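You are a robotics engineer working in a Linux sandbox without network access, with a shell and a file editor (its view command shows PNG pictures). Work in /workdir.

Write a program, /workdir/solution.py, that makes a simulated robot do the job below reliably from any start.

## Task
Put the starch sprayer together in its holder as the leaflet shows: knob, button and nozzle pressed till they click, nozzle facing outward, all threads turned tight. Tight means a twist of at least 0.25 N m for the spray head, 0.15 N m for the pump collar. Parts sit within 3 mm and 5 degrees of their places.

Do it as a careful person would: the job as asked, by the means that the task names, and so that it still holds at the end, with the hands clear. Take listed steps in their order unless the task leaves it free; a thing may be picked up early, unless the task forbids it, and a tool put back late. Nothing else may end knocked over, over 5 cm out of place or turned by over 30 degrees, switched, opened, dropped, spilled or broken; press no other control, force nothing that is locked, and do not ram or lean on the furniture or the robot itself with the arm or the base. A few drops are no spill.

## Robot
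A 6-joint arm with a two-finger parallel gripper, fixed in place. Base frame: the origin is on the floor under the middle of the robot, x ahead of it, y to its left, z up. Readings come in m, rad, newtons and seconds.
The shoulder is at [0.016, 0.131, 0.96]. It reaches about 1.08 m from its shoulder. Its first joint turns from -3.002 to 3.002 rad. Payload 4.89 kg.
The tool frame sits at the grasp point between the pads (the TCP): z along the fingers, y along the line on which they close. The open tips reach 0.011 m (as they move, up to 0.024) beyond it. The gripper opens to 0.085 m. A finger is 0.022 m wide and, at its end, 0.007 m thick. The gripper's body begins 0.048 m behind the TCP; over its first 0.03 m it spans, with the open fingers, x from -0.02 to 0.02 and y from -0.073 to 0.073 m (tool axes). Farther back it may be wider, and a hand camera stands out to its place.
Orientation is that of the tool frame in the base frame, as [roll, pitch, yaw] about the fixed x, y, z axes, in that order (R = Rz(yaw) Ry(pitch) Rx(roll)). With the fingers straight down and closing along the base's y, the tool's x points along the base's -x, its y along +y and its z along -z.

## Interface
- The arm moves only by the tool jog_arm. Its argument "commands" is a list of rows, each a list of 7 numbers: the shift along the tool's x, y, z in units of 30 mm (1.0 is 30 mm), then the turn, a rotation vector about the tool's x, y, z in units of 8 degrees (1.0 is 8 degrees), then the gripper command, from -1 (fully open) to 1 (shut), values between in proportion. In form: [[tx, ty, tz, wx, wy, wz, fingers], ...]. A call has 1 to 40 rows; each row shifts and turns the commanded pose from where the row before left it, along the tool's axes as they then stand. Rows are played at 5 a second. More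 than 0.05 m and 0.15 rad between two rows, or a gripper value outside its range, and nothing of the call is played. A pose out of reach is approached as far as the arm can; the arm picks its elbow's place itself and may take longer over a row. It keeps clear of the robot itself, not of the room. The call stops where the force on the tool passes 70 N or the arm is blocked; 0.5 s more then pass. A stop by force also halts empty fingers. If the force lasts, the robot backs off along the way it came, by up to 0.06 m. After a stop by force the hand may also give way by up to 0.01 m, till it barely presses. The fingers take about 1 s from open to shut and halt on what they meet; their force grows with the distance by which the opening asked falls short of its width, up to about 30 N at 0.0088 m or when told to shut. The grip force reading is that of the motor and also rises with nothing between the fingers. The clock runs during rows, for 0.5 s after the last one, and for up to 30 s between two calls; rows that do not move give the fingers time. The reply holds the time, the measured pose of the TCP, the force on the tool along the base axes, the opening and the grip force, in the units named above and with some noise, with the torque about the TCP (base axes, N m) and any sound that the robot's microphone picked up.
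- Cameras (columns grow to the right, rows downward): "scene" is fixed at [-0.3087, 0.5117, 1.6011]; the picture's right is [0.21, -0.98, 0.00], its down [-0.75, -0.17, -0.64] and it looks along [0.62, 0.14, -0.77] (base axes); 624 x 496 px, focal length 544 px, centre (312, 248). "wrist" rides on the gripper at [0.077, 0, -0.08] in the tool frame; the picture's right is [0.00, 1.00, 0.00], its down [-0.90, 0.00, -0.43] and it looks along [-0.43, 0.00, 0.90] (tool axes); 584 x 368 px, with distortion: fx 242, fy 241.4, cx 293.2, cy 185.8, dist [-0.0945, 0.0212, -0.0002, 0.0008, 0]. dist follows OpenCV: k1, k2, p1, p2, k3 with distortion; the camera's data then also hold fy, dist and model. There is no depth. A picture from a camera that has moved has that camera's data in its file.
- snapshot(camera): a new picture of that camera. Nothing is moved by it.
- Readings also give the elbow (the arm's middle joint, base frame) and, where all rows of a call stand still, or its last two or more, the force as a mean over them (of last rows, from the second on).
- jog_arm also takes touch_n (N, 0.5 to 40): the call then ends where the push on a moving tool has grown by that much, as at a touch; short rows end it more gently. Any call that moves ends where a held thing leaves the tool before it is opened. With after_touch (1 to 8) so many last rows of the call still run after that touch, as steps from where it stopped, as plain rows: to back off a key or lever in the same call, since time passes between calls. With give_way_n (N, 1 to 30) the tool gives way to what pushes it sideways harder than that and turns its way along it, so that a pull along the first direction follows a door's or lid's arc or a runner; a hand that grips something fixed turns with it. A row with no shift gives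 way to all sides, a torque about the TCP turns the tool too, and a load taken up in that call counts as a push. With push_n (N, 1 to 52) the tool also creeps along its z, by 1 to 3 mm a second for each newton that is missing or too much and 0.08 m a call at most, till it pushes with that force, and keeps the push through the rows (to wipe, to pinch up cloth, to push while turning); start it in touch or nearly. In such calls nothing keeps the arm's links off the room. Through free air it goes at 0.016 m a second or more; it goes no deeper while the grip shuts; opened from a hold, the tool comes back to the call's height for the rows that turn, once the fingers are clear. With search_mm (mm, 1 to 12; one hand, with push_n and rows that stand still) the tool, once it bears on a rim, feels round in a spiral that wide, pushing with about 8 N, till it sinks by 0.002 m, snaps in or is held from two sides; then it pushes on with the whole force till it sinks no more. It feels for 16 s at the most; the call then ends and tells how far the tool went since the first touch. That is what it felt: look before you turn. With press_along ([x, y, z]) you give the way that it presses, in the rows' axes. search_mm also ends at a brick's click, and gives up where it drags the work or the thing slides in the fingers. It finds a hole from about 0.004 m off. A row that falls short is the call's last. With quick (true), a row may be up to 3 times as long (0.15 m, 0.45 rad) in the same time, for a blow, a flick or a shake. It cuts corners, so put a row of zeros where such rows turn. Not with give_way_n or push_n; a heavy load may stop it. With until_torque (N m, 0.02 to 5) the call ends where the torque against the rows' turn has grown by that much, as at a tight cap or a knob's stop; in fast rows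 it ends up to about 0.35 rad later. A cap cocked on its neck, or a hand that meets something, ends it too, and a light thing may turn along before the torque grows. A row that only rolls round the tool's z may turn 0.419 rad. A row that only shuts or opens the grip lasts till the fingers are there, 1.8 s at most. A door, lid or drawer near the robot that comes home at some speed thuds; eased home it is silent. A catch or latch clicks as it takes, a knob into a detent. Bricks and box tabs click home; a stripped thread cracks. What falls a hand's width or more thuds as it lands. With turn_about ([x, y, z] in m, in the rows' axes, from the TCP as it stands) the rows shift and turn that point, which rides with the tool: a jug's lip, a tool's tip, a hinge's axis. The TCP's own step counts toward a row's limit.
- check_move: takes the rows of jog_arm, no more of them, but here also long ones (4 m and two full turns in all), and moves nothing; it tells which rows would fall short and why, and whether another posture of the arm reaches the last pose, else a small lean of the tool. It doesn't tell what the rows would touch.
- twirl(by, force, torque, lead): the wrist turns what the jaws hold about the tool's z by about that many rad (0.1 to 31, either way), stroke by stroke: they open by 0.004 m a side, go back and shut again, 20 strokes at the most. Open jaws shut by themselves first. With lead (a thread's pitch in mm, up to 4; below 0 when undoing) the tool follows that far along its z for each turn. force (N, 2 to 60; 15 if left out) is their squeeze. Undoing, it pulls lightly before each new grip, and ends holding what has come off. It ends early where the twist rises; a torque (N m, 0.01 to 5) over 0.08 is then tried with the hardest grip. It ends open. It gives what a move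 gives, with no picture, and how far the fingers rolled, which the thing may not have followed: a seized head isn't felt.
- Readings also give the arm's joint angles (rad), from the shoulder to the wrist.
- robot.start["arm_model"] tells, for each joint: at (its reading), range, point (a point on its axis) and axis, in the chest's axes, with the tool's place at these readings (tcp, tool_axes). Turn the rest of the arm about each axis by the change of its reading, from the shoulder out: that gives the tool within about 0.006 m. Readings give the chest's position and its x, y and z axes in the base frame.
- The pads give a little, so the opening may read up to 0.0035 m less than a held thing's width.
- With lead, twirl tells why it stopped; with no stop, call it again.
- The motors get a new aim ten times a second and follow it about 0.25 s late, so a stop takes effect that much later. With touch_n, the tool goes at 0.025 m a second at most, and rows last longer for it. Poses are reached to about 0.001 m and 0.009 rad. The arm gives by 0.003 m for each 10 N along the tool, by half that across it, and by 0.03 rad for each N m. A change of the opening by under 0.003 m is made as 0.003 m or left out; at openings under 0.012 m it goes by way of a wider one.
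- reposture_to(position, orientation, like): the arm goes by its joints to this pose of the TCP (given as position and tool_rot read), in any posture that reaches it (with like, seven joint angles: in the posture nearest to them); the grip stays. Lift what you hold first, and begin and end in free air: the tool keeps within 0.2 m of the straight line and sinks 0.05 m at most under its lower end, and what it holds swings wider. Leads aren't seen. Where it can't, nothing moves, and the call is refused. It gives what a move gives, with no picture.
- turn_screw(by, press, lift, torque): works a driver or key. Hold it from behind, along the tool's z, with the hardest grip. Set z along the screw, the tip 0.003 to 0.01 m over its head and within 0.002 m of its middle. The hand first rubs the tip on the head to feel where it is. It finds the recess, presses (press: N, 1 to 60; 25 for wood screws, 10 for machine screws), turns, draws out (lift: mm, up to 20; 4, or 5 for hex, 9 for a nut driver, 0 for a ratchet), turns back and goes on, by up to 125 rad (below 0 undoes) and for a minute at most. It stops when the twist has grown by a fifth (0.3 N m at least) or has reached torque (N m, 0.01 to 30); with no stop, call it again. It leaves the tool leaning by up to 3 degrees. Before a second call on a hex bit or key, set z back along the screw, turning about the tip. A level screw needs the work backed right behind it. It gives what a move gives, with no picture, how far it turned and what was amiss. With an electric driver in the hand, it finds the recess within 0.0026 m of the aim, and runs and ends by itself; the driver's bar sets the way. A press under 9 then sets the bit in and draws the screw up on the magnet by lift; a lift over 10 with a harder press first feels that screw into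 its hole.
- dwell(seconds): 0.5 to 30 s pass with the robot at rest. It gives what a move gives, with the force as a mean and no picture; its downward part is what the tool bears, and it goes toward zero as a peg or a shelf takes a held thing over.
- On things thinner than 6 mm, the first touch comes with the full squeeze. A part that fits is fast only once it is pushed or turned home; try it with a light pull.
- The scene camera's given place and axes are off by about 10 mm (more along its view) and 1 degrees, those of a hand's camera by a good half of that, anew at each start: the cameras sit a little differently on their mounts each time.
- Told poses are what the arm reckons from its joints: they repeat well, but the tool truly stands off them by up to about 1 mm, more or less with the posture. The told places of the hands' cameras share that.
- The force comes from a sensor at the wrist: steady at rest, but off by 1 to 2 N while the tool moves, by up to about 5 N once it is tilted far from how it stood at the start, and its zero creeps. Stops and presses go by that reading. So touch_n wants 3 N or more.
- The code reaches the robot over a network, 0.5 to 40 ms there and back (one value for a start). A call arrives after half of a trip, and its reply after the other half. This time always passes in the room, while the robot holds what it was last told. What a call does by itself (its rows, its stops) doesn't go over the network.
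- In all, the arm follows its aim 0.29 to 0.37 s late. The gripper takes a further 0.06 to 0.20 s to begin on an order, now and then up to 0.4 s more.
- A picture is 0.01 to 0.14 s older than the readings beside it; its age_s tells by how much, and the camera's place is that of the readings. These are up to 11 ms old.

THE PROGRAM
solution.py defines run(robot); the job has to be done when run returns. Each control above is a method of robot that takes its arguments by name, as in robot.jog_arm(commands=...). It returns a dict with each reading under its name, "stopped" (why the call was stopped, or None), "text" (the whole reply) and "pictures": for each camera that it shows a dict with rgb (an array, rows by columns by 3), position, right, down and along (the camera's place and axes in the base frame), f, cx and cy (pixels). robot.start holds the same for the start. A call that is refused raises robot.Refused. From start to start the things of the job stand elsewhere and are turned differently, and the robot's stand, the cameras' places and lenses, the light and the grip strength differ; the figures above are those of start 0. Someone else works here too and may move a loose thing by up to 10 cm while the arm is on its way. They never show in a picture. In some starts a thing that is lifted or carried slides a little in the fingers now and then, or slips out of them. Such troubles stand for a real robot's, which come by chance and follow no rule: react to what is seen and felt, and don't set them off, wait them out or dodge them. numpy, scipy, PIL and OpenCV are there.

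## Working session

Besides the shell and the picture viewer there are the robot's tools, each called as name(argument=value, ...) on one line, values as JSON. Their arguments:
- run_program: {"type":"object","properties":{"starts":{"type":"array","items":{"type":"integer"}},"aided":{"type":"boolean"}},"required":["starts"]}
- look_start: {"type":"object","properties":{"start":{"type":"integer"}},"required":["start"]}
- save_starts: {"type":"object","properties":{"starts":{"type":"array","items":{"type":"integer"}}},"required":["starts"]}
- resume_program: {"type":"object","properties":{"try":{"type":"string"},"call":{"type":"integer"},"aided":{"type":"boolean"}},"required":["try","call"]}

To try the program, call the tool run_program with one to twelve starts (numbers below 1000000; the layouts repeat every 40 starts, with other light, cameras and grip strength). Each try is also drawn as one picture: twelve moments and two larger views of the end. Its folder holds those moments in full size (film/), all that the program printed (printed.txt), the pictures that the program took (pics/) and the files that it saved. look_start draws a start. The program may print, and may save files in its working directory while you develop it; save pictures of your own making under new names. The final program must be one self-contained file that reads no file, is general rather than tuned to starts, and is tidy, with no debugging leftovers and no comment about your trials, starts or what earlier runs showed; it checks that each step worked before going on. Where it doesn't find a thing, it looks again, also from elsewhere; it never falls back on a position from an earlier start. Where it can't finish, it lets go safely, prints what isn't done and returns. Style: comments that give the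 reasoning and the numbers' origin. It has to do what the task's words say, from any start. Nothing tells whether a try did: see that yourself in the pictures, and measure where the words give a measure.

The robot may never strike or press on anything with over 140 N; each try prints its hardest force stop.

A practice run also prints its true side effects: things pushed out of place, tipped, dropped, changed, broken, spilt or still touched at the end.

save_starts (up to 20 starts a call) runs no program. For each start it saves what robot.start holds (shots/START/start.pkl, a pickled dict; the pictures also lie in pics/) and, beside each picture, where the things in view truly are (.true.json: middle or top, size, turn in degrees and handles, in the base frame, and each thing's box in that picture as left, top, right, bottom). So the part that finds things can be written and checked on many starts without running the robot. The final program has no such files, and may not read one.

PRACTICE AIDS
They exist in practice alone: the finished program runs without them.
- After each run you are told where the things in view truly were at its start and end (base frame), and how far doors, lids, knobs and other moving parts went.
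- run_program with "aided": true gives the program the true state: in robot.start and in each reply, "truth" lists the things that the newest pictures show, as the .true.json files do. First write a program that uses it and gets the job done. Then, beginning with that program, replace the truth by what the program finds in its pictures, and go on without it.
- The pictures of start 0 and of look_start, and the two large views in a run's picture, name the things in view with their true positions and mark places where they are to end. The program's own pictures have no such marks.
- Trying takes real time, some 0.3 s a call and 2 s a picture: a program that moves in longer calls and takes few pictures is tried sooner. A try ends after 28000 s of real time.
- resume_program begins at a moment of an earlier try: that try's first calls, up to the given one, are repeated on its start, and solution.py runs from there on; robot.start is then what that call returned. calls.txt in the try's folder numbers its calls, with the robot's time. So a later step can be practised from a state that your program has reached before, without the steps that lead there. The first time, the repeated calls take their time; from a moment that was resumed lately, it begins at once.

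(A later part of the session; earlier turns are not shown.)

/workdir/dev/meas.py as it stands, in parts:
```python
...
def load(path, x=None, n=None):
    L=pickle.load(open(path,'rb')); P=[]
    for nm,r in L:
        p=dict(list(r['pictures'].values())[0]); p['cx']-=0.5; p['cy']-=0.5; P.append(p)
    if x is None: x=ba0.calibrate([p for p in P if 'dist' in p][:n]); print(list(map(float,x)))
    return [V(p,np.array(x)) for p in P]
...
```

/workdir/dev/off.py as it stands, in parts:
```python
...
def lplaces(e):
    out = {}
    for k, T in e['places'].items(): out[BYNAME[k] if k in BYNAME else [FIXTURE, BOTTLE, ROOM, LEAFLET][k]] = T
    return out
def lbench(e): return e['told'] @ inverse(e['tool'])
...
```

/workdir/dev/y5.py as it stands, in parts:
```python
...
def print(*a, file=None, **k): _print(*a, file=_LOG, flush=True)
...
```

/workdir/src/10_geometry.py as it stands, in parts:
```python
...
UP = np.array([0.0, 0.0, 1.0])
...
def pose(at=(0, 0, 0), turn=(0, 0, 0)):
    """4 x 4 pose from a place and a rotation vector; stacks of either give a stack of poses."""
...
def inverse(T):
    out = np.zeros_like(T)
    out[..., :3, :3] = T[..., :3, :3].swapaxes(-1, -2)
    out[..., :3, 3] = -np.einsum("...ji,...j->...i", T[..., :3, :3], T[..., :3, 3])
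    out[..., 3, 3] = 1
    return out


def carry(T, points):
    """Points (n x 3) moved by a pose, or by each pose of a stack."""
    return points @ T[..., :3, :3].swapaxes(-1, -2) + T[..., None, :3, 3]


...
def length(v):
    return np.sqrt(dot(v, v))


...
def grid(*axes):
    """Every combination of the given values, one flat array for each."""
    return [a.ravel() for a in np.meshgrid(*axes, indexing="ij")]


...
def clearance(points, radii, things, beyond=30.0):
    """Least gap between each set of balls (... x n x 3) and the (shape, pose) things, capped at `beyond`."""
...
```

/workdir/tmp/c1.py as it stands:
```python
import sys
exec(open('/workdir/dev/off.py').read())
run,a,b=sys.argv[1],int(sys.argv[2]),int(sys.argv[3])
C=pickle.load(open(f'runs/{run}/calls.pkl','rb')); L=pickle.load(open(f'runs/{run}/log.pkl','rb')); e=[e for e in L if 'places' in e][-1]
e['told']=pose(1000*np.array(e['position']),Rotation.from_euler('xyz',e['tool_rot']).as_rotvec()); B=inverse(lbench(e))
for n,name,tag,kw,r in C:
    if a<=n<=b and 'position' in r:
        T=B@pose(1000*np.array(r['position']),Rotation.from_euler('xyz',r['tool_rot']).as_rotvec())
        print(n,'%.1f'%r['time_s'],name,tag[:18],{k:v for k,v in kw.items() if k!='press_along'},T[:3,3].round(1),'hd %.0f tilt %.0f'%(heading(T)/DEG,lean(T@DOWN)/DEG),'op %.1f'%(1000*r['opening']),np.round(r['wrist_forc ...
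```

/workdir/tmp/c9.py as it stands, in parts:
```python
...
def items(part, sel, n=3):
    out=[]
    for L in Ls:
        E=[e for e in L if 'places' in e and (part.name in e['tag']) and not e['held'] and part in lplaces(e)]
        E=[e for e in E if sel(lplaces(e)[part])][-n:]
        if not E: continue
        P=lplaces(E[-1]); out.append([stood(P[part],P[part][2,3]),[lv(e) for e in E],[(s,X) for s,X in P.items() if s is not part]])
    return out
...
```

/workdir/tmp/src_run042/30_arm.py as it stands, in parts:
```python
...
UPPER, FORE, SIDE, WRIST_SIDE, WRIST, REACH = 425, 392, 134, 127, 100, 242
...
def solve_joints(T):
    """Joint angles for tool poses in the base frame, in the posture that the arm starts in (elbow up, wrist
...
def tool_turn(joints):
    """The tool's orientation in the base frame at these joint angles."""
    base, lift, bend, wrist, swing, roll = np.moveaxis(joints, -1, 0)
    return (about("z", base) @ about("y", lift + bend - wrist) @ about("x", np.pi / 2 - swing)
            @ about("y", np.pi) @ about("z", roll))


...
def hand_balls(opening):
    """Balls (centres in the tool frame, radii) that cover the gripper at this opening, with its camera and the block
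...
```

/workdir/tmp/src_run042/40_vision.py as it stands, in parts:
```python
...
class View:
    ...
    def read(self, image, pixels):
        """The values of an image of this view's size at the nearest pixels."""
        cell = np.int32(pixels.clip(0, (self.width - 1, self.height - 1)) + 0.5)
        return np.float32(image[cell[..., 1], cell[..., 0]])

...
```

```bash
cd /workdir; sed -n 176,192p runs/048_start729/dev.txt | cut -c1-200; python tmp/c1.py 048_start729 850 872 | cut -c1-200; python tmp/c1.py 048_start729 2000 2002 | cut -c1-200;  python tmp/c1.py 048_start729 22755 22764 | cut -c1-200
```

```text
[822 1708s cpu349]   grip change [-0.8  0.  -0. ] [0. 0. 0.] | minus truth [-0.9 -0.7 -0.7] tilt 90/90 yaw -22/-132
[825 1712s cpu349]   approach True [ 0.7  0.7 -0.2] F [ 1.1  0.4 -0.6] part [ 167.9 -255.3    7.6]
[843 1742s cpu351] inspect thumb button 167.1 -257.2 9.1 -103.5 57.5 106.3 q 0.64 | minus truth [-0.5 -0.7  0. ] tilt 94/93 yaw -118/-130
[843 1742s cpu355] pick thumb button tilt 14 cost 12.3 open 35 w 17
[851 1763s cpu355]   approach True [-0.  -0.6 -0.4] F [ 1.  -0.1 -0.9]
[853 1766s cpu355]   held 17.9
[853 1766s cpu355] insert
[857 1773s cpu356]   grip change [-0.8 -0.1 -0. ] [ 0.  0. -0.] | minus truth [ 0.6 -0.5 -0.4] tilt 0/2 yaw -120/110
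[862 1780s cpu356]   approach True [-0.8 -0.1  2.1] F [-2.4  0.1 -0.4] part [-50.4  -1.1 122.7]
[862 1780s cpu356]   lower True part [-50.4  -1.1 122.7]
[22762 27094s cpu399] push TROUBLE the thumb button left the fingers
[22762 27094s cpu399] insert TROUBLE the thumb button left the fingers
the thumb button left the fingers
[22762 27094s cpu399] recover
[22764 27104s cpu400] open_wide went home
[22782 27125s cpu404] stock 6 button:84,-42,18/176 nozzle:-78,-206,-0/0
[22798 27158s cpu407] inspect thumb button 83.8 -41.4 18.9 34.7 173.1 0.8 q 0.62 | minus truth [-0.4 -0.4  1.1] tilt 177/180 yaw 157/-74
850 1761.5 jog_arm pick thumb button {'commands': 1} [ 146.5 -236.4   47.9] hd -44 tilt 14 op 35.9 [ 0.5 -0.1 -0.8]  
851 1763.1 jog_arm approach  {'commands': 5, 'touch_n': 5} [ 150.2 -240.8   27.5] hd -45 tilt 14 op 35.9 [ 1.  -0.1 -0.9]  
852 1764.6 jog_arm pick thumb button {'commands': 1} [ 150.1 -240.8   27.4] hd -45 tilt 14 op 17.9 [ 0.9  0.1 -0.4]  
853 1765.9 jog_arm pick thumb button {'commands': 3} [ 146.9 -235.5   52.3] hd -45 tilt 14 op 17.9 [ 0.6 -0.2 -1.5]  
854 1767.9 jog_arm insert thumb butto {'commands': 3} [ 146.4 -236.2  107.2] hd -45 tilt 14 op 17.9 [ 1.2 -0.5 -1.2]  
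855 1772.2 jog_arm insert thumb butto {'commands': 18} [-59.8 -17.8 163.4] hd -118 tilt 80 op 17.9 [-2.2 -0.4 -0.2]  
856 1773.0 jog_arm check_grip  {'commands': 1} [-59.7 -17.9 163.3] hd -120 tilt 80 op 17.9 [-2.3 -0.2 -0.4]  
858 1774.2 jog_arm insert thumb butto {'commands': 1} [-59.6 -17.9 163.3] hd -120 tilt 80 op 17.9 [-2.1 -0.2 -0.2]  
859 1775.4 jog_arm insert thumb butto {'commands': 3} [-59.6 -17.9 163.4] hd -120 tilt 80 op 17.9 [-2.1 -0.2 -0.3]  
860 1776.9 jog_arm lower thumb button {'commands': 4} [-59.1 -18.8 152.2] hd -120 tilt 80 op 17.9 [-2.3  0.4  0. ]  
861 1777.8 jog_arm lower thumb button {'commands': 1} [-59.7 -18.  151.5] hd -119 tilt 80 op 17.9 [-2.3  0.  -0.2]  
862 1780.4 jog_arm approach  {'commands': 10, 'touch_n': 4} [-60.4 -18.5 144.2] hd -120 tilt 80 op 17.9 [-2.4  0.1 -0.4]  
863 1781.7 jog_arm insert thumb butto {'commands': 3} [-60.5 -18.6 144. ] hd -121 tilt 81 op 17.9 [-2.3 -0.3 -0.5]  
864 1783.0 jog_arm insert thumb butto {'commands': 3} [-60.5 -18.5 143.9] hd -121 tilt 81 op 17.9 [-2.2  0.  -0.4]  
865 1784.2 jog_arm insert thumb butto {'commands': 3} [-60.5 -18.3 143.6] hd -121 tilt 81 op 17.9 [-1.8  0.1 -0.5]  
866 1785.5 jog_arm insert thumb butto {'commands': 3} [-60.7 -18.2 143.5] hd -121 tilt 81 op 17.9 [-1.7 -0.1 -0.6]  
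867 1786.8 jog_arm insert thumb butto {'commands': 3} [-60.1 -18.5 143.2] hd -121 tilt 81 op 17.9 [-2.5  0.  -0.6]  
868 1788.7 jog_arm insert thumb butto {'commands': 3} [-57.8 -20.1 156.4] hd -122 tilt 81 op 17.9 [-2.6 -0.2 -0.5]  stopped in row 3: the arm was blocked (forearm on something outside); the commanded 
869 1790.0 jog_arm insert thumb butto {'commands': 3} [-57.8 -20.2 155.4] hd -122 tilt 81 op 17.9 [-2.4  0.  -0.6]  
870 1791.2 jog_arm insert thumb butto {'commands': 3} [-57.9 -20.2 153.5] hd -122 tilt 81 op 17.9 [-2.4  0.  -0.5]  
871 1792.5 jog_arm insert thumb butto {'commands': 3} [-57.8 -20.  152.4] hd -122 tilt 81 op 17.9 [-2.5 -0.1 -0.6]  
872 1793.8 jog_arm insert thumb butto {'commands': 3} [-57.8 -20.1 150.4] hd -122 tilt 81 op 17.9 [-2.   0.3 -0.5]  
2000 3133.3 jog_arm insert thumb butto {'commands': 3} [-31.5   7.6 282.2] hd 76 tilt 123 op 17.7 [-2.8 -2.3  0.3]  stopped in row 3: the arm was blocked (forearm on something outside); the commanded 
2001 3134.6 jog_arm insert thumb butto {'commands': 3} [-31.6   7.3 282.3] hd 76 tilt 123 op 17.7 [-2.8 -2.4  0.2]  
2002 3135.6 jog_arm insert thumb butto {'commands': 3} [-31.5   7.6 282.2] hd 76 tilt 123 op 17.7 [-2.9 -2.3  0.2]  stopped in row 3: the arm was blocked (forearm on something outside); the commanded 
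22755 27083.5 jog_arm insert thumb butto {'commands': 3} [105.5 -94.6 243.8] hd 118 tilt 114 op 16.9 [-5.1  4.  -2.1]  stopped in row 3: the arm was blocked (forearm on something outside); the command
22756 27084.8 jog_arm insert thumb butto {'commands': 3} [105.4 -94.8 243.8] hd 118 tilt 114 op 16.9 [-4.8  3.9 -1.9]  
22757 27086.0 jog_arm insert thumb butto {'commands': 3} [106.4 -94.  243.3] hd 117 tilt 113 op 16.9 [-5.   4.4 -2.1]  
22758 27087.3 jog_arm insert thumb butto {'commands': 3} [106.3 -94.2 243.4] hd 117 tilt 113 op 16.9 [-4.9  4.  -2.1]  
22759 27088.5 jog_arm insert thumb butto {'commands': 3} [106.  -95.  243.6] hd 117 tilt 114 op 16.9 [-4.8  4.5 -2.1]  
22760 27090.2 jog_arm insert thumb butto {'commands': 3} [104.7 -97.5 249.2] hd 117 tilt 113 op 16.9 [-5.9  4.5 -1.9]  stopped in row 3: the arm was blocked (forearm on something outside); the command
22761 27090.8 jog_arm insert thumb butto {'commands': 3} [104.8 -97.8 248.2] hd 117 tilt 113 op 8.1 [-5.3  4.1 -2.3] thud stopped in row 2: the held thing left the tool; the commanded pose is now the 
22762 27094.4 dwell insert thumb butto {'seconds': 3} [104.7 -97.9 248.2] hd 117 tilt 113 op 8.1 [-4.8  4.4 -2. ]  
22763 27101.6 jog_arm take_stock  {'commands': 32} [-40.  -20.1 280.3] hd -90 tilt 0 op 8.1 [-1.4  6.4 -3.2]  
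22764 27103.8 jog_arm take_stock  {'commands': 1} [-39.9 -20.1 280.4] hd -90 tilt 0 op 85.3 [-1.5  6.8 -3.4]  
```

```bash
cd /workdir; sed -n 128,158p runs/048_start641/dev.txt | cut -c1-200; python tmp/c1.py 048_start641 636 700 | cut -c1-230
```

```text
[580 1180s cpu140] #### DROP pump knob [-73.  24.  60.]
[604 1213s cpu144] stock 6 knob:-98,70,23/173
[618 1238s cpu147] inspect pump knob -97.6 71.4 22.2 174.5 -41.5 -6.8 q 0.44 | minus truth [-0.   0.2  1.6] tilt 176/180 yaw -27/-43
[618 1238s cpu147] restage
moving the pump knob to a free spot
[618 1238s cpu153] pick pump knob tilt 24 cost 15.3 open 42 w 36
[625 1259s cpu153]   approach True [-0.3  0.3 -0.4] F [-1.2 -0.1  0.9]
[627 1261s cpu153]   held 36.0
[627 1261s cpu153] put_down
[632 1275s cpu154]   grip change [0.8 0.1 0.8] [-0.6  3.8  0. ] | minus truth [-0.2  0.   0.8] tilt 86/86 yaw 39/-134
[635 1279s cpu154]   approach False [-0.6  0.2  1.4] F [ 0.8  0.4 -1.4] part [ -68.7 -283.1   18.4]
[653 1308s cpu156] inspect pump knob -68.9 -283.3 18.3 96.3 -80.9 126.2 q 0.50 | minus truth [ 0.1 -0.6  0.2] tilt 90/90 yaw -132/-131
[653 1308s cpu157] pick pump knob tilt 30 cost 6.1 open 54 w 36
[661 1326s cpu157]   approach True [-0.1 -0.3  0.1] F [-1.1  0.1  1.1]
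[663 1328s cpu157]   held 36.0
[663 1328s cpu157] insert
[669 1338s cpu159]   grip change [-0.1  0.1  0. ] [ 0.  0. -0.] | minus truth [ 0.3 -0.6  0. ] tilt 0/0 yaw 180/-125
[674 1346s cpu159]   approach False [-0.2  0.5 10.6] F [-0.7  0.4 -0.8] part [ -1.6   0.6 178.5]
   feel 4 6s [ 0.9  1.6 -9. ]  it sank and bears again, or is held from two sides; 
[675 1352s cpu159]   lower True part [ -0.7   2.  169.5]
[681 1360s cpu159]   push 16 1 F [ 0.4 -1.4 14.8] part [ -0.7   1.8 168.3]
[686 1368s cpu159] inspect TROUBLE the arm stopped: stopped in row 3: the arm was blocked (forearm on something outside); the commanded pose is now the measured one
the arm stopped: stopped in row 3: the arm was blocked (forearm on something outside); the commanded pose is now the measured one
[686 1368s cpu159] recover
[687 1372s cpu159] take_stock TROUBLE the arm stopped: stopped in row 2: the force on the tool changed by as much as was asked; the commanded pose now lies on the row's line, as far along as the tool 
[687 1372s cpu159] recover TROUBLE the arm stopped: stopped in row 2: the force on the tool changed by as much as was asked; the commanded pose now lies on the row's line, as far along as the tool got
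the arm stopped: stopped in row 2: the force on the tool changed by as much as was asked; the commanded pose now lies on the row's line, as far along as the tool got
[687 1372s cpu159] recover
[688 1373s cpu159] take_stock TROUBLE the arm stopped: stopped in row 1: the arm was blocked; the commanded pose is now the measured one
[688 1373s cpu159] recover TROUBLE the arm stopped: stopped in row 1: the arm was blocked; the commanded pose is now the measured one
the arm stopped: stopped in row 1: the arm was blocked; the commanded pose is now the measured one
636 1280.5 jog_arm put_down  {'commands': 1} [ -76.9 -276.4   22.2] hd -41 tilt 66 op 43.2 [ 0.6  0.1 -2.1]  
637 1281.6 jog_arm put_down  {'commands': 2} [ -97.5 -259.7   34.5] hd -41 tilt 66 op 43.2 [ 0.2  0.2 -2. ]  
638 1283.1 jog_arm inspect pump knob {'commands': 1} [ -97.8 -259.4   34.4] hd -41 tilt 66 op 85.1 [ 0.1  0.8 -2.8]  
639 1284.6 jog_arm inspect pump knob {'commands': 3} [ -98.1 -259.4  139.6] hd -40 tilt 66 op 85.1 [-0.3  0.6 -3.4]  
640 1286.7 jog_arm inspect pump knob {'commands': 7} [ -80.8 -254.8  140.3] hd -60 tilt 25 op 85.1 [ 0.1  1.1 -2.4]  
641 1291.4 jog_arm inspect pump knob {'commands': 20, 'touch_n': 10} [ -80.1 -255.8   43.8] hd -60 tilt 25 op 85.1 [-0.4  0.3 -0.9]  
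642 1292.3 jog_arm inspect pump knob {'commands': 1} [ -80.1 -255.8   43.8] hd -60 tilt 25 op 85.1 [-0.4  0.2 -1.1]  
644 1293.8 jog_arm inspect pump knob {'commands': 3} [ -80.1 -255.8  139.4] hd -60 tilt 25 op 85.1 [-0.5  1.  -1.2]  
645 1296.2 jog_arm inspect pump knob {'commands': 8} [   1.  -264.2  139.6] hd -80 tilt 25 op 85.1 [-0.5  0.7  0.3]  
646 1299.8 jog_arm inspect pump knob {'commands': 15, 'touch_n': 10} [   0.7 -263.    69.7] hd -80 tilt 25 op 85.1 [-0.9  0.4  0.9]  
647 1300.8 jog_arm inspect pump knob {'commands': 1} [   0.6 -263.1   69.6] hd -80 tilt 25 op 85.1 [-0.9  0.1  0.9]  
649 1302.1 jog_arm inspect pump knob {'commands': 2} [   0.4 -263.3  139.5] hd -80 tilt 25 op 85.1 [-1.   0.6  0. ]  
650 1303.6 jog_arm inspect pump knob {'commands': 4} [-122.3 -264.5  140.2] hd -100 tilt 25 op 85.1 [-0.6  0.5 -0.3]  
651 1307.3 jog_arm inspect pump knob {'commands': 15, 'touch_n': 10} [-122.1 -264.4   68.8] hd -100 tilt 25 op 85.1 [-0.7  0.1  0.7]  
652 1308.2 jog_arm inspect pump knob {'commands': 1} [-122.2 -264.3   68.8] hd -100 tilt 25 op 85.1 [-0.8  0.2  0.8]  
654 1311.9 jog_arm pick pump knob {'commands': 1} [-122.2 -264.4   68.8] hd -100 tilt 25 op 54.1 [-1.1  0.4  0.7]  
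655 1313.1 jog_arm pick pump knob {'commands': 2} [-122.1 -265.1  148.4] hd -100 tilt 25 op 54.1 [-1.1  0.9 -0.2]  
656 1317.4 jog_arm pick pump knob {'commands': 18} [ -45.  -303.5  147. ] hd 138 tilt 30 op 54.1 [-1.9  0.5  1.7]  
657 1321.9 jog_arm pick pump knob {'commands': 19, 'touch_n': 10} [ -45.4 -304.1   56.7] hd 139 tilt 30 op 54.1 [-1.2  0.6  0.5]  
658 1322.8 jog_arm pick pump knob {'commands': 1} [ -45.5 -304.1   56.7] hd 139 tilt 30 op 54.1 [-1.3  0.3  0.8]  
660 1323.9 jog_arm pick pump knob {'commands': 1} [ -45.9 -302.9   51.3] hd 139 tilt 30 op 54.1 [-1.2  0.5  1.4]  
661 1325.6 jog_arm approach  {'commands': 5, 'touch_n': 5} [ -54.3 -296.6   34.2] hd 139 tilt 30 op 54.1 [-1.1  0.1  1.1]  
662 1326.9 jog_arm pick pump knob {'commands': 1} [ -54.3 -296.6   34.2] hd 139 tilt 30 op 36.0 [-1.   0.1  1.2]  
663 1328.2 jog_arm pick pump knob {'commands': 3} [ -45.  -304.4   55.7] hd 139 tilt 30 op 36.0 [-1.2  0.6  0.3]  
664 1330.5 jog_arm insert pump knob {'commands': 1} [ -45.  -304.2   77.1] hd 139 tilt 30 op 36.0 [-1.2  0.5  0.7]  
665 1334.2 jog_arm insert pump knob {'commands': 15} [ -16.8 -101.    77.6] hd 180 tilt 60 op 36.0 [ 0.2  0.8 -1.3]  
666 1336.1 jog_arm insert pump knob {'commands': 6} [-17.4 -99.8 212.7] hd 179 tilt 60 op 36.0 [ 0.1  0.2 -2.6]  
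667 1337.6 jog_arm insert pump knob {'commands': 4} [-17.   -0.4 213.2] hd 180 tilt 60 op 36.0 [ 0.1  0.7 -1. ]  
668 1338.5 jog_arm check_grip  {'commands': 1} [-16.9  -0.3 213.1] hd 180 tilt 60 op 36.0 [-0.1  0.1 -1. ]  
670 1339.7 jog_arm insert pump knob {'commands': 1} [-17.3   0.3 213.2] hd -180 tilt 60 op 36.0 [-0.3  0.8 -1.6]  
671 1341.0 jog_arm insert pump knob {'commands': 3} [-17.3   0.3 213.2] hd -180 tilt 60 op 36.0 [ 0.1  0.6 -1.5]  
672 1342.7 jog_arm lower pump knob {'commands': 5} [-17.6  -0.9 201. ] hd 179 tilt 60 op 36.0 [-0.2  1.1 -1.6]  
673 1343.6 jog_arm lower pump knob {'commands': 1} [-17.2   0.3 200.7] hd 179 tilt 60 op 36.0 [ 0.   0.2 -2.1]  
674 1345.8 jog_arm approach  {'commands': 14, 'touch_n': 4} [-17.5   0.4 197.8] hd -180 tilt 61 op 36.0 [-0.7  0.4 -0.8]  stopped in row 8: the force on the tool changed by as much as was asked; the commanded pose now lies on the 
675 1351.7 jog_arm lower pump knob {'commands': 3, 'push_n': 5, 'search_mm': 4} [-16.6   2.  188.8] hd 180 tilt 61 op 36.0 [ 0.1  0.7 -0.3]  stopped in row 3: it sank and bears again, or is held from two sides; the commanded pose 
676 1353.0 jog_arm insert pump knob {'commands': 3} [-16.7   1.9 188.7] hd 179 tilt 61 op 36.0 [0.4 1.1 2.6]  
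677 1354.3 jog_arm insert pump knob {'commands': 3} [-16.8   1.9 188.6] hd 179 tilt 61 op 36.0 [0.2 0.5 4.8]  
678 1355.6 jog_arm insert pump knob {'commands': 3} [-17.    1.9 188.5] hd 179 tilt 61 op 36.0 [0.5 0.1 6.7]  
679 1356.9 jog_arm insert pump knob {'commands': 3} [-16.9   2.1 188.3] hd 179 tilt 61 op 36.0 [ 0.2  0.  10.9]  
680 1358.2 jog_arm insert pump knob {'commands': 3} [-16.9   2.1 188.2] hd 179 tilt 61 op 36.0 [ 0.3  0.1 12.4]  
681 1359.5 jog_arm insert pump knob {'commands': 3} [-16.9   1.8 187.4] hd 179 tilt 61 op 36.0 [ 0.4 -1.6 15.2] snap 
682 1360.8 jog_arm insert pump knob {'commands': 3} [-16.1   2.1 187.5] hd 180 tilt 61 op 36.0 [-0.3  0.   1.9]  
683 1362.6 jog_arm insert pump knob {'commands': 1} [-16.    2.2 186.5] hd 180 tilt 61 op 43.2 [-0.7  1.2 -1.1]  
684 1363.7 jog_arm insert pump knob {'commands': 2} [-42.2   2.4 201.2] hd 180 tilt 61 op 43.2 [ 0.3  1.1 -1.6]  
685 1365.4 jog_arm inspect pump knob {'commands': 1} [-40.1   5.4 194. ] hd 175 tilt 63 op 83.2 [  6.4  40.1 -27.1]  
686 1368.0 jog_arm inspect pump knob {'commands': 6} [ 50.1  98.  131.5] hd 89 tilt 83 op 30.7 [69.4 14.9 -0.1] thud stopped in row 3: the arm was blocked (forearm on something outside); the commanded pose is now the measured o
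687 1372.3 jog_arm take_stock  {'commands': 2, 'touch_n': 15} [ 36.   88.9 275.7] hd 90 tilt 102 op 83.5 [ 5.5 15.  15.2]  stopped in row 2: the force on the tool changed by as much as was asked; the commanded pose now lies on the
688 1373.3 jog_arm take_stock  {'commands': 25, 'touch_n': 15} [ 45.4 114.1 280.5] hd 93 tilt 95 op 82.8 [10.5 28.3 58.1]  stopped in row 1: the arm was blocked; the commanded pose is now the measured one
689 1375.4 jog_arm take_stock  {'commands': 25, 'touch_n': 15} [101.8 127.7 412.4] hd 98 tilt 82 op 56.8 [ 40.3  57.8 -19.5]  stopped in row 1: the force on the tool passed its limit at 328 N (the readings are from after the stop)
690 1376.0 jog_arm take_stock  {'commands': 1} [137.9 120.3 443.7] hd 89 tilt 81 op 70.0 [35.3 13.6  7.5]  stopped in row 1: the force on the tool passed its limit at 175 N (the readings are from after the stop); the 
691 1378.0 jog_arm take_stock  {'commands': 27, 'touch_n': 15} [150.1 115.6 291.1] hd 78 tilt 85 op 83.2 [ 14.2  26.7 -10.8]  stopped in row 1: the force on the tool changed by as much as was asked; the commanded pose now lies on 
692 1378.9 jog_arm take_stock  {'commands': 29, 'touch_n': 15} [146.7 120.9 212.5] hd 78 tilt 84 op 84.5 [ 4.3 15.3 -9.8]  stopped in row 1: the force on the tool changed by as much as was asked; the commanded pose now lies on the
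693 1380.1 jog_arm take_stock  {'commands': 29, 'touch_n': 15} [148.1 118.7 214.4] hd 78 tilt 84 op 85.1 [-1.1  1.8 -2.2]  stopped in row 2: the force on the tool changed by as much as was asked; the commanded pose now lies on the
694 1381.2 jog_arm take_stock  {'commands': 1, 'touch_n': 15} [149.7 120.4 212.7] hd 79 tilt 83 op 85.1 [-0.6  0.8 -2.4]  
695 1381.8 jog_arm take_stock  {'commands': 28, 'touch_n': 15} [149.7 120.5 212.7] hd 79 tilt 83 op 85.1 [-0.7  1.  -1.9]  stopped in row 1: the arm was blocked (arm near the robot's body); the commanded pose is now the measured o
696 1392.4 jog_arm take_stock  {'commands': 28, 'touch_n': 15} [-40.1 -20.  280.7] hd -90 tilt 0 op 85.1 [ 0.   0.5 -1.1]  
697 1393.3 jog_arm take_stock  {'commands': 1} [-39.9 -19.9 280.8] hd -90 tilt 0 op 85.1 [-0.2  0.4 -1.3]  
698 1400.5 jog_arm take_stock  {'commands': 4, 'touch_n': 15} [  -0.2 -170.3  248.9] hd -90 tilt 0 op 85.1 [-0.2  0.7  0. ]  
699 1401.4 jog_arm take_stock  {'commands': 1} [  -0.3 -170.2  249.1] hd -90 tilt 0 op 85.1 [-0.4  1.  -0.2]  
```

```bash
cd /workdir; cat > tmp/c2.py <<'EOF'
import sys
exec(open('/workdir/dev/off.py').read())
run,a,b=sys.argv[1],int(sys.argv[2]),int(sys.argv[3])
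C=pickle.load(open(f'runs/{run}/calls.pkl','rb')); L=pickle.load(open(f'runs/{run}/log.pkl','rb')); e=[e for e in L if 'places' in e][-1]
e['told']=pose(1000*np.array(e['position']),Rotation.from_euler('xyz',e['tool_rot']).as_rotvec()); B=inverse(lbench(e))
things=[(s,t) for s,t in lplaces([x for x in L if 'places' in x and x['n']<=a][-1]).items()]
for n,name,tag,kw,r in C:
    if a<=n<=b and 'position' in r:
        T=pose(1000*np.array(r['position']),Rotation.from_euler('xyz',r['tool_rot']).as_rotvec())
        q,fine,balls,rad=solve_joints(T); Q=r.get('joint angles')
        g=[clearance(carry(B,balls[k:k+1])[None],rad[k:k+1],things)[0] for k in range(len(rad))]
        print(n,np.round(np.delete(Q,2),2) if Q is not None else list(r),'model',q.round(2),fine,'gap',np.round(min(g)),int(np.argmin(g)),np.round(r['wrist_torque'],1))
EOF
python tmp/c2.py 048_start641 664 690 | cut -c1-200; echo; python tmp/c2.py 048_start729 853 870 | cut -c1-200
```

```text
664 [0.54 0.23 2.33 2.39 1.08 1.22] model [0.54 0.23 2.33 2.39 1.08 1.22] True gap 30.0 0 [-0.1 -0.2 -0.1]
665 [1.33 0.83 1.82 3.04 2.57 1.12] model [1.33 0.83 1.81 3.04 2.57 1.12] True gap 30.0 0 [-0.1 -0.1 -0.1]
666 [1.34 0.57 1.8  2.76 2.57 1.13] model [1.34 0.57 1.8  2.77 2.57 1.12] True gap 30.0 0 [ 0.  -0.2 -0. ]
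667 [1.37 0.74 1.47 2.54 2.59 1.18] model [1.37 0.74 1.47 2.54 2.59 1.18] True gap 30.0 0 [-0.1 -0.  -0.1]
668 [1.37 0.74 1.47 2.55 2.59 1.18] model [1.37 0.74 1.47 2.54 2.59 1.18] True gap 30.0 0 [-0.  -0.1 -0. ]
670 [1.37 0.74 1.47 2.56 2.59 1.17] model [1.37 0.74 1.47 2.57 2.59 1.16] True gap 30.0 0 [-0.1 -0.1 -0.1]
671 [1.37 0.74 1.47 2.56 2.59 1.17] model [1.37 0.74 1.47 2.56 2.59 1.17] True gap 30.0 0 [-0.  -0.1 -0.1]
672 [1.37 0.76 1.48 2.57 2.58 1.18] model [1.37 0.76 1.48 2.58 2.58 1.18] True gap 30.0 0 [-0.1 -0.1 -0.1]
673 [1.37 0.76 1.48 2.59 2.58 1.17] model [1.37 0.76 1.48 2.59 2.58 1.17] True gap 30.0 0 [-0.  -0.2 -0. ]
674 [1.37 0.77 1.48 2.6  2.59 1.17] model [1.37 0.77 1.48 2.59 2.59 1.17] True gap 30.0 0 [-0.  -0.2 -0. ]
675 [1.37 0.78 1.47 2.58 2.59 1.18] model [1.37 0.78 1.47 2.59 2.59 1.18] True gap 30.0 0 [-0.1 -0.2 -0.1]
676 [1.37 0.78 1.47 2.59 2.6  1.18] model [1.37 0.78 1.47 2.59 2.6  1.19] True gap 30.0 0 [-0.1 -0.2 -0.2]
677 [1.37 0.78 1.47 2.59 2.6  1.19] model [1.37 0.79 1.47 2.59 2.6  1.19] True gap 30.0 0 [-0.1 -0.2 -0.1]
678 [1.37 0.79 1.47 2.59 2.6  1.19] model [1.37 0.79 1.47 2.59 2.6  1.19] True gap 30.0 0 [-0.1 -0.3 -0.1]
679 [1.37 0.79 1.47 2.59 2.6  1.19] model [1.37 0.79 1.47 2.59 2.6  1.19] True gap 30.0 0 [-0.1 -0.3 -0.1]
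680 [1.37 0.79 1.47 2.6  2.6  1.19] model [1.37 0.79 1.47 2.6  2.6  1.19] True gap 30.0 0 [-0.1 -0.4 -0.1]
681 [1.37 0.79 1.47 2.6  2.61 1.19] model [1.37 0.79 1.47 2.6  2.61 1.19] True gap 30.0 0 [-0.2 -0.4 -0.2]
682 [1.37 0.79 1.47 2.59 2.6  1.18] model [1.37 0.79 1.47 2.58 2.59 1.19] True gap 30.0 0 [-0.1 -0.2 -0.2]
683 [1.37 0.79 1.47 2.59 2.6  1.18] model [1.37 0.79 1.46 2.59 2.59 1.19] True gap 30.0 0 [-0.1 -0.1 -0.1]
684 [1.41 0.76 1.46 2.5  2.61 1.25] model [1.41 0.76 1.46 2.5  2.61 1.25] True gap 30.0 0 [-0.1 -0.1 -0.1]
685 [1.41 0.79 1.45 2.52 2.65 1.29] model [1.41 0.79 1.45 2.52 2.65 1.29] True gap 30.0 0 [-0.3 -1.9 -2.7]
686 [1.36 1.31 0.82 2.49 3.01 1.87] model [1.35 1.31 0.81 2.49 3.01 1.87] False gap -53.0 0 [ 0.1 -1.3  1.1]
687 [1.35 1.66 0.   3.79 2.75 0.56] model [1.35 1.65 0.03 3.81 2.75 0.55] False gap -32.0 11 [ 0.7  0.6 -1.1]
688 [1.35 1.59 0.12 3.54 2.8  0.78] model [1.35 1.6  0.09 3.53 2.8  0.78] False gap -11.0 11 [-0.3  3.8 -1.8]
689 [1.29 1.13 0.55 2.84 2.76 1.52] model [1.29 1.14 0.53 2.84 2.76 1.51] True gap 30.0 0 [ 2.3 -3.6 -3.2]
690 [1.25 1.24 0.24 2.51 2.84 1.82] model [1.25 1.23 0.26 2.52 2.84 1.82] False gap 30.0 0 [ 0.5 -0.8 -0.5]

853 [ 0.83  0.54  1.88  2.42  1.82 -1.53] model [ 0.83  0.54  1.89  2.42  1.81 -1.53] True gap 30.0 0 [-0.  0. -0.]
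854 [ 0.83  0.44  1.86  2.29  1.82 -1.53] model [ 0.83  0.44  1.86  2.29  1.81 -1.53] True gap 30.0 0 [ 0.   0.2 -0. ]
855 [1.28 0.91 1.94 4.24 1.8  0.04] model [1.28 0.9  1.94 4.24 1.8  0.04] True gap 30.0 0 [ 0.  -0.1 -0.1]
856 [1.28 0.91 1.94 4.24 1.8  0.04] model [1.28 0.91 1.94 4.24 1.79 0.04] True gap 30.0 0 [ 0.  -0.1 -0.1]
858 [1.28 0.91 1.94 4.24 1.79 0.04] model [1.28 0.91 1.94 4.25 1.79 0.04] True gap 30.0 2 [ 0.  -0.1 -0.1]
859 [1.28 0.91 1.94 4.24 1.79 0.04] model [1.28 0.91 1.94 4.25 1.79 0.04] True gap 30.0 0 [ 0.  -0.1 -0.1]
860 [1.27 0.93 1.94 4.27 1.79 0.04] model [1.27 0.93 1.93 4.27 1.79 0.04] True gap 19.0 2 [-0.  -0.1 -0.2]
861 [1.28 0.93 1.94 4.25 1.8  0.04] model [1.28 0.93 1.94 4.25 1.79 0.04] True gap 21.0 2 [-0.  -0.1 -0.1]
862 [1.28 0.96 1.93 4.28 1.8  0.04] model [1.28 0.95 1.93 4.28 1.8  0.04] True gap 11.0 2 [ 0.  -0.1 -0.2]
863 [1.28 0.96 1.92 4.28 1.8  0.04] model [1.28 0.96 1.93 4.28 1.79 0.04] True gap 10.0 2 [ 0.  -0.1 -0.1]
864 [1.28 0.96 1.92 4.28 1.8  0.04] model [1.28 0.96 1.92 4.29 1.8  0.04] True gap 9.0 2 [ 0.  -0.1 -0.1]
865 [1.28 0.96 1.92 4.29 1.8  0.04] model [1.28 0.96 1.92 4.29 1.8  0.04] True gap 8.0 2 [ 0.  -0.1 -0.1]
866 [1.28 0.96 1.92 4.29 1.8  0.04] model [1.28 0.96 1.92 4.29 1.8  0.04] True gap 8.0 2 [ 0.  -0.1 -0.1]
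867 [1.28 0.97 1.92 4.29 1.8  0.04] model [1.28 0.96 1.92 4.29 1.8  0.04] True gap 7.0 2 [ 0.  -0.1 -0.2]
868 [1.27 0.93 1.94 4.28 1.79 0.04] model [1.27 0.93 1.94 4.28 1.79 0.04] True gap 19.0 2 [ 0.1 -0.2 -0.2]
869 [1.27 0.94 1.93 4.29 1.79 0.04] model [1.27 0.94 1.93 4.29 1.79 0.04] True gap 17.0 2 [ 0.  -0.1 -0.2]
870 [1.27 0.94 1.93 4.29 1.79 0.04] model [1.27 0.94 1.93 4.29 1.79 0.04] True gap 15.0 2 [ 0.  -0.1 -0.2]
```

```bash
cd /workdir; cat > tmp/c3.py <<'EOF'
exec(open('/workdir/dev/off.py').read())
run='048_start729'
C=pickle.load(open(f'runs/{run}/calls.pkl','rb')); L=pickle.load(open(f'runs/{run}/log.pkl','rb')); e=[e for e in L if 'places' in e][-1]
e['told']=pose(1000*np.array(e['position']),Rotation.from_euler('xyz',e['tool_rot']).as_rotvec()); B=inverse(lbench(e))
ev=[k for k in range(862,22700) if 'blocked' in (C[k][4].get('stopped') or '')]
print(len(ev))
for k in ev[:12:3]+ev[12:400:25]:
    r=C[k-1][4]; T=pose(1000*np.array(r['position']),Rotation.from_euler('xyz',r['tool_rot']).as_rotvec())
    q,fine,balls,rad=solve_joints(T); b=carry(B,balls); hub=b[3]; kn=hub+(b[2]-hub)*100/120; wr=b[0]+(b[1]-b[0])*20/70
    print(C[k][0],'knuckle',kn.round(0),'wrist',wr.round(0),'pitch %.2f fore %.2f'%(q[1]+q[2]-q[3],q[1]+q[2]),np.round(np.delete(r['joint angles'],2)-q,1).any())
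# self clearance of the open hand by swing
c,rr=hand_balls(85)
for swing in (2.0,2.1,2.2,2.3,2.4,2.5,2.61):
    w,roll=grid(np.arange(1.5,4.6,.1),np.arange(-3,3,.1)); J=np.column_stack([0*w+1.4,0*w+.76,0*w+1.46,w,0*w+swing,roll])
    R=tool_turn(J); ahead=np.array([np.cos(1.4),np.sin(1.4),0]); left=np.cross(UP,ahead); p=.76+1.46-w
    elbow=UPPER*(np.sin(.76)*ahead+np.cos(.76)*UP); wrist=elbow+FORE*(np.sin(2.22)*ahead+np.cos(2.22)*UP)
    neck=np.cos(p)[:,None]*ahead-np.sin(p)[:,None]*UP; R[:,:3,3]=wrist+127*left+100*neck+REACH*R[:,:3,2]
    P=carry(R,c); links=[(wrist-20*left,60),(wrist+50*left,50)]+[(elbow+s*(wrist-elbow),55) for s in (.4,.6,.8)]
    g=np.array([(length(P-b)-rr-r).min(1) for b,r in links]); m=g.min(0)
    print(swing,'min %.0f'%m.min(),'share<0: %.2f'%(m<0).mean(),'by link',g.min(1).round(0),'at 2.5/1.25: %s'%g[:,np.argmin(abs(w-2.5)+abs(roll-1.25))].round(0))
EOF
python tmp/c3.py; ls start0/pics
```

```text
12294
868 knuckle [-184. -241.   83.] wrist [ -62. -278.   83.] pitch -1.41 fore 2.89 False
907 knuckle [-177. -244.   78.] wrist [ -56. -282.   78.] pitch -1.47 fore 2.90 False
938 knuckle [-168. -253.   68.] wrist [ -48. -295.   68.] pitch -1.52 fore 2.93 False
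945 knuckle [-167. -251.   68.] wrist [ -47. -293.   68.] pitch -1.54 fore 2.93 False
954 knuckle [-167. -249.   68.] wrist [ -47. -291.   68.] pitch -1.57 fore 2.92 False
1026 knuckle [-162. -228.   68.] wrist [ -42. -269.   68.] pitch -1.79 fore 2.87 False
1121 knuckle [-150. -195.   68.] wrist [ -30. -236.   68.] pitch -1.97 fore 2.80 False
1243 knuckle [-133. -150.   68.] wrist [ -13. -191.   68.] pitch -2.08 fore 2.69 False
1410 knuckle [-121. -114.   68.] wrist [  -1. -156.   68.] pitch -2.16 fore 2.60 False
1460 knuckle [-120. -114.   67.] wrist [  -0. -156.   67.] pitch -2.16 fore 2.60 False
1510 knuckle [-121. -114.   67.] wrist [  -1. -156.   67.] pitch -2.16 fore 2.60 False
1560 knuckle [-121. -114.   67.] wrist [  -1. -155.   67.] pitch -2.16 fore 2.60 False
1610 knuckle [-120. -114.   67.] wrist [  -0. -156.   67.] pitch -2.16 fore 2.60 False
1660 knuckle [-120. -114.   67.] wrist [  -0. -156.   67.] pitch -2.16 fore 2.60 False
1710 knuckle [-120. -114.   67.] wrist [   0. -156.   67.] pitch -2.16 fore 2.60 False
1760 knuckle [-120. -114.   67.] wrist [  -0. -156.   67.] pitch -2.16 fore 2.60 False
1810 knuckle [-120. -114.   67.] wrist [  -0. -156.   67.] pitch -2.16 fore 2.60 False
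1860 knuckle [-120. -114.   67.] wrist [   0. -155.   67.] pitch -2.16 fore 2.60 False
1910 knuckle [-120. -114.   67.] wrist [  -0. -155.   67.] pitch -2.16 fore 2.60 False
1960 knuckle [-119. -114.   67.] wrist [   1. -156.   67.] pitch -2.16 fore 2.60 False
2.0 min 35 share<0: 0.00 by link [39. 43. 98. 57. 35.] at 2.5/1.25: [ 68.  49. 283. 207. 133.]
2.1 min 24 share<0: 0.00 by link [26. 36. 87. 46. 24.] at 2.5/1.25: [ 60.  43. 277. 201. 126.]
2.2 min 12 share<0: 0.00 by link [13. 30. 75. 35. 12.] at 2.5/1.25: [ 52.  38. 271. 195. 119.]
2.3 min 0 share<0: 0.00 by link [ 0. 24. 64. 22.  0.] at 2.5/1.25: [ 43.  33. 265. 188. 112.]
2.4 min -12 share<0: 0.14 by link [-12.  18.  53.   9. -12.] at 2.5/1.25: [ 33.  28. 258. 181. 105.]
2.5 min -24 share<0: 0.23 by link [-24.  13.  41.  -4. -24.] at 2.5/1.25: [ 20.  24. 251. 174.  98.]
2.61 min -37 share<0: 0.31 by link [-35.   8.  29. -17. -37.] at 2.5/1.25: [  7.  19. 243. 166.  90.]
000_scene.json
000_scene.png
000_wrist.json
000_wrist.png
```

View /workdir/runs/048_start729/film.png

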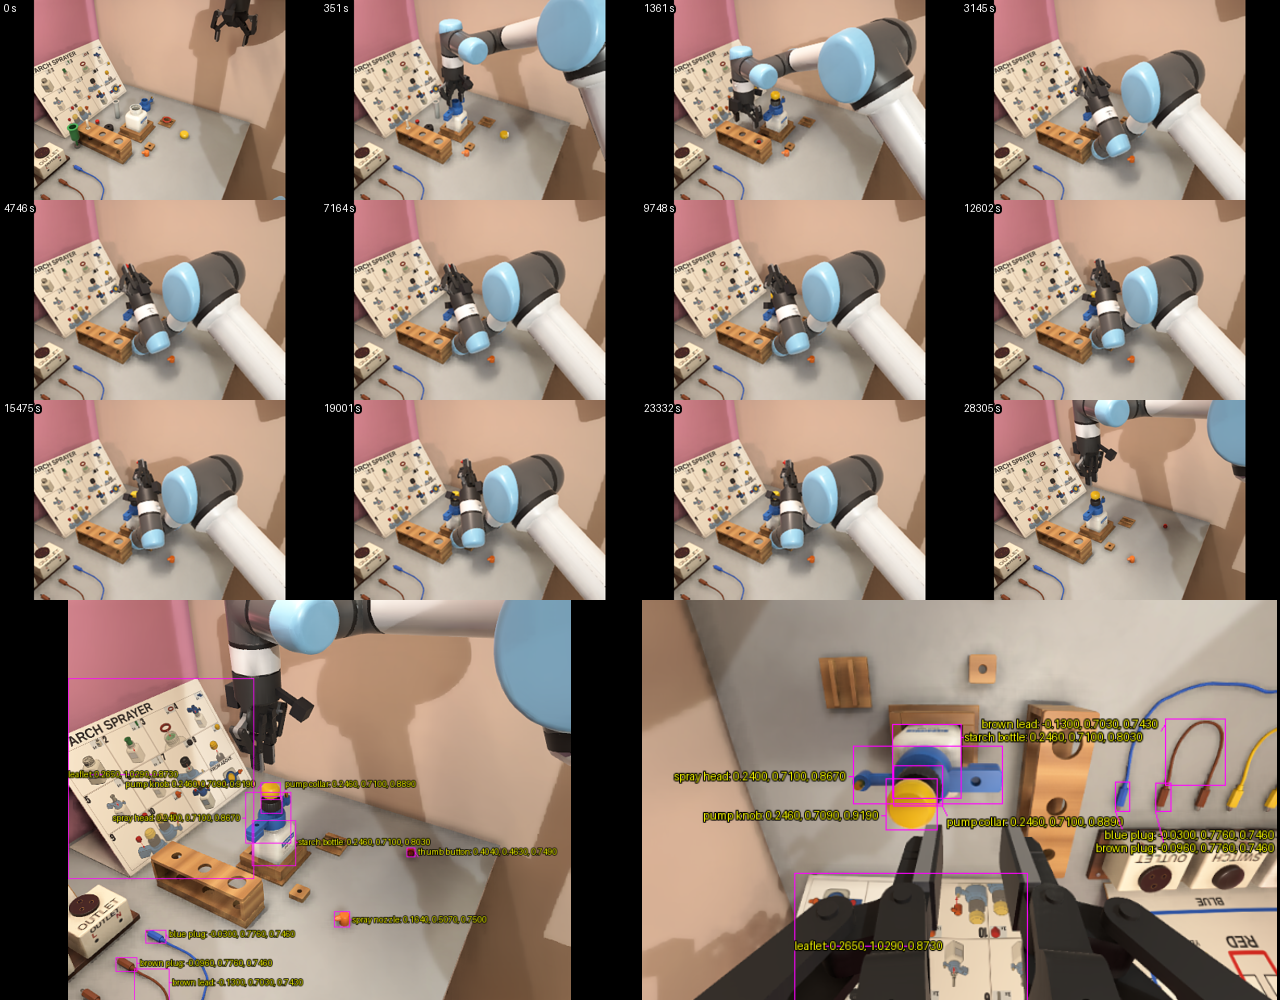

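```bash
cd /workdir; cp -r src tmp/src_run048; grep -n "wary\|while " src/*.py | cut -c1-170; sed -n '/^def clearance/,/^def /p;/^def in_batches/,/^def /p' src/10_*.py | head -50; grep -n "nozzle" runs/048_start729/dev.txt | sed -n 1,12p | cut -c1-170; cat dev/spy.py | head -40
```

```text
src/50_finding.py:18:    while len(found) < count and scores.max(initial=0) > 0:
src/60_cell.py:36:        self.wary = False  # the arm has run into something that is not in the model
src/60_cell.py:116:        guard = {"touch_n": 15} if self.wary else {}  # three times what the force reading may drift
src/60_cell.py:126:            self.wary = True
src/60_cell.py:211:        while len(views) < count and cost.min(initial=np.inf) < np.inf:
src/80_job.py:38:        # Someone may have moved it while the arm was on its way.
src/80_job.py:186:        while arm.clicks == clicks and arm.force[2] - zero < limit and arm.tool[2, 3] > floor:
src/80_job.py:280:        """Turns the part tight. One that was tight while still high is cocked, and is first turned back."""
src/80_job.py:420:                    self.make_room()  # while the head is not yet on the bottle
src/80_job.py:423:                    self.wary = False
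def in_batches(function, poses):
    """A function's results for many poses, worked out a few hundred at a time to spare the memory."""
    return np.concatenate([function(some) for some in np.array_split(poses, len(poses) // 400 + 1)])


DOWN = about("x", np.pi)  # fingers straight down, hand camera on the +x side


# ---------------------------------------------------------------- solids

class Solid:
    """Something with bounds in its own axes and a pose within the shape that it belongs to."""

    def __init__(self, low, high, at=HERE):
        self.low, self.high, self.at, self.back = np.array(low, float), np.array(high, float), at, inverse(at)
        self.middle = (self.low + self.high) / 2

    def span(self, points, eye, inset):
        """Where the sight lines from points to the eye enter and leave the bounds, as fractions of the way."""
        way = eye - points + 1e-9
        a, b = (self.low + inset - points) / way, (self.high - inset - points) / way
        return np.minimum(a, b).max(-1).clip(min=0), np.maximum(a, b).min(-1).clip(max=1)


class Box(Solid):
    """A block that fills its bounds."""

    def distance(self, points):
        out = np.abs(points - self.middle) - (self.high - self.low) / 2
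        inside = np.maximum(np.maximum(out[..., 0], out[..., 1]), out[..., 2])
        return length(np.maximum(out, 0)) + np.minimum(inside, 0)

    def hides(self, points, eye):
        enter, leave = self.span(points, eye, np.minimum(0.4, self.high - self.middle))  # so as not to hide its edges
        return enter < leave

    def edges(self, eye, step):
        """Points on the twelve edges and the edges' directions. The corners, often rounded, are left out."""
        points, ways = [], []
        for axis, size in enumerate(self.high - self.low):
            count = int(size / step)
            values = [[lo, hi] for lo, hi in zip(self.low, self.high)]
            values[axis] = self.low[axis] + (np.arange(count) + 1) * size / (count + 1)
            points.append(np.column_stack(grid(*values)))
            ways.append(np.tile(np.eye(3)[axis], (4 * count, 1)))
        return [np.broadcast_to(a, eye.shape[:-1] + a.shape) for a in (np.vstack(points), np.vstack(ways))]


class Lathe(Solid):
    """A body turned about z. Its profile lists (radius, height), going up the outside and down the inside."""
3:[32 44s cpu21] stock 9 tube:-196,147,-0/0 ring:110,-85,13/0 head:150,56,-0/0 barrel:28,125,0/0 plunger:-150,120,6/0 collar:-58,107,0/0 knob:64,-190,0/0 button:-50,175,-
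160:[776 1623s cpu341] inspect spray nozzle -98.6 -109.6 -0.0 -0.0 0.0 129.3 q 0.62 | minus truth [-0.3 -1.   1. ] tilt 0/0 yaw 129/128
162:moving the spray nozzle to a free spot
163:[776 1623s cpu341] pick spray nozzle tilt 0 cost 3.2 open 24 w 18
191:[22782 27125s cpu404] stock 6 button:84,-42,18/176 nozzle:-78,-206,-0/0
356:not done: thumb button, spray nozzle


# ======================= development harness (not part of the final program)
import pickle as _pk, time as _tm
class Spy:
    def __init__(s, robot):
        s._r = robot; s.start = robot.start; s.Refused = robot.Refused; s.last = robot.start; s.n = 0; s.log = []; s.tag = ''; s.calls = []
        s.keep(robot.start, 'start')
    def keep(s, r, tag):
        for cam, p in r.get('pictures', {}).items():
            s.log.append(dict(n=s.n, cam=cam, tag=tag, pic={k: v for k, v in p.items() if k != 'rgb'}, truth=r.get('truth'),
                              position=s.last['position'], tool_rot=s.last['tool_rot'], opening=s.last['opening']))
    def save(s):
        _pk.dump(s.log, open('log.pkl', 'wb')); _pk.dump(s.calls, open('calls.pkl', 'wb'))
    def __getattr__(s, name):
        f = getattr(s._r, name)
        def call(**kw):
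            r = f(**kw); s.n += 1
            if 'position' in r: s.last = r
            s.calls.append((s.n, name, s.tag, {k: (v if k != 'commands' else len(v)) for k, v in kw.items()}, {k: v for k, v in r.items() if k not in ('pictures', 'text')}))
            s.keep(r, s.tag)
            return r
        return call
def true_things(r): return {t['name']: t for t in r.get('truth') or []}
def true_bench(r):
    pl = true_things(r)['pump plunger']; T = pose(np.array(pl['centre']) * 1000, (0, 0, pl['yaw'] * DEG)) @ pose((150, -120, 0)); T[2, 3] = 740
    return T
def true_places(r, bench):
    out = {}
    for part in PARTS:
        t = true_things(r).get(part.name)
        if t and t['tilt'] < 3:
            T = inverse(bench) @ pose(np.array(t['centre']) * 1000, (0, 0, t['yaw'] * DEG))
            out[part] = T @ pose((dict([(HEAD, 5.5), (NOZZLE, -4.5)]).get(part, 0), 0, -part.middle[2]))
    return out
```

```bash
cd /workdir; cat > tmp/c4.py <<'EOF'
exec(open('/workdir/dev/off.py').read())
import collections,re
K=collections.Counter(); sw=[]; 
for d in sorted(glob.glob('runs/0[34]*')):
    if not os.path.exists(d+'/calls.pkl') or d[5:]in('048_start729','048_start641'): continue
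    C=pickle.load(open(d+'/calls.pkl','rb')); m=0; low=1e9
    for n,name,tag,kw,r in C:
        s=r.get('stopped')
        if s: K[re.sub(r'[\d.]+','#',s.split(';')[0].split(': ',1)[-1])[:60],tag.split(' ')[0] if 'blocked' in s or 'limit' in s or 'short' in s else '']+=1
        if 'joint angles' in r:
            q=r['joint angles']; m=max(m,q[5]); low=min(low,220+425*np.cos(q[1])+392*np.cos(q[1]+q[3]))
    sw.append((round(m,2),round(low),d[5:]))
for k,v in K.most_common(): print(v,k)
print(len(sw),sorted(sw)[::-1][:14]); print(sorted((b,c) for a,b,c in sw)[:10]); print(np.percentile([a for a,b,c in sw],[10,50,75]))
EOF
python tmp/c4.py
```

```text
595 ('the force on the tool changed by as much as was asked', '')
139 ('the twist at the wrist rose to the torque asked for', '')
72 ('it sank and bears again, or is held from two sides', '')
37 ('the force on the tool passed its limit at # N (the readings ', 'put_down')
19 ('the held thing left the tool', '')
2 ('it has come off its thread and is still held', '')
75 [(2.79, 76, '045_start738'), (2.78, 130, '044_start732'), (2.78, 79, '045_start720'), (2.74, 190, '040_start515'), (2.71, 99, '045_start735'), (2.7, 84, '039_start422'), (2.7, 78, '045_start726'), (2.7, 77, '047_start646'), (2.65, 77, '046_start720'), (2.65, 75, '046_start738'), (2.62, 112, '047_start653'), (2.6, 73, '048_start738'), (2.51, 91, '046_start733'), (2.47, 74, '046_start726')]
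[(73, '048_start738'), (74, '046_start726'), (75, '046_start738'), (76, '045_start738'), (76, '048_start644'), (77, '046_start720'), (77, '047_start646'), (78, '045_start726'), (79, '045_start720'), (80, '048_start650')]
[2.   2.01 2.29]
```

```bash
cd /workdir; python - <<'EOF'
import pickle,glob,os
for d in sorted(glob.glob('runs/0[34]*')):
    if not os.path.exists(d+'/calls.pkl') or d[5:]in('048_start729','048_start641'): continue
    C=pickle.load(open(d+'/calls.pkl','rb')); s=[(n,r['stopped'][:90]) for n,name,tag,kw,r in C if 'limit' in (r.get('stopped') or '')]
    if s: print(d,len(s),s[:2])
EOF
```

```text
runs/033_start330 12 [(291, 'stopped in row 3: the force on the tool passed its limit at 70 N (the readings are from af'), (293, 'stopped in row 4: the force on the tool passed its limit at 116 N (the readings are from a')]
runs/033_start337 13 [(252, 'stopped in row 4: the force on the tool passed its limit at 98 N (the readings are from af'), (254, 'stopped in row 4: the force on the tool passed its limit at 77 N (the readings are from af')]
runs/033_start345 12 [(301, 'stopped in row 4: the force on the tool passed its limit at 98 N (the readings are from af'), (304, 'stopped in row 4: the force on the tool passed its limit at 130 N (the readings are from a')]
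```

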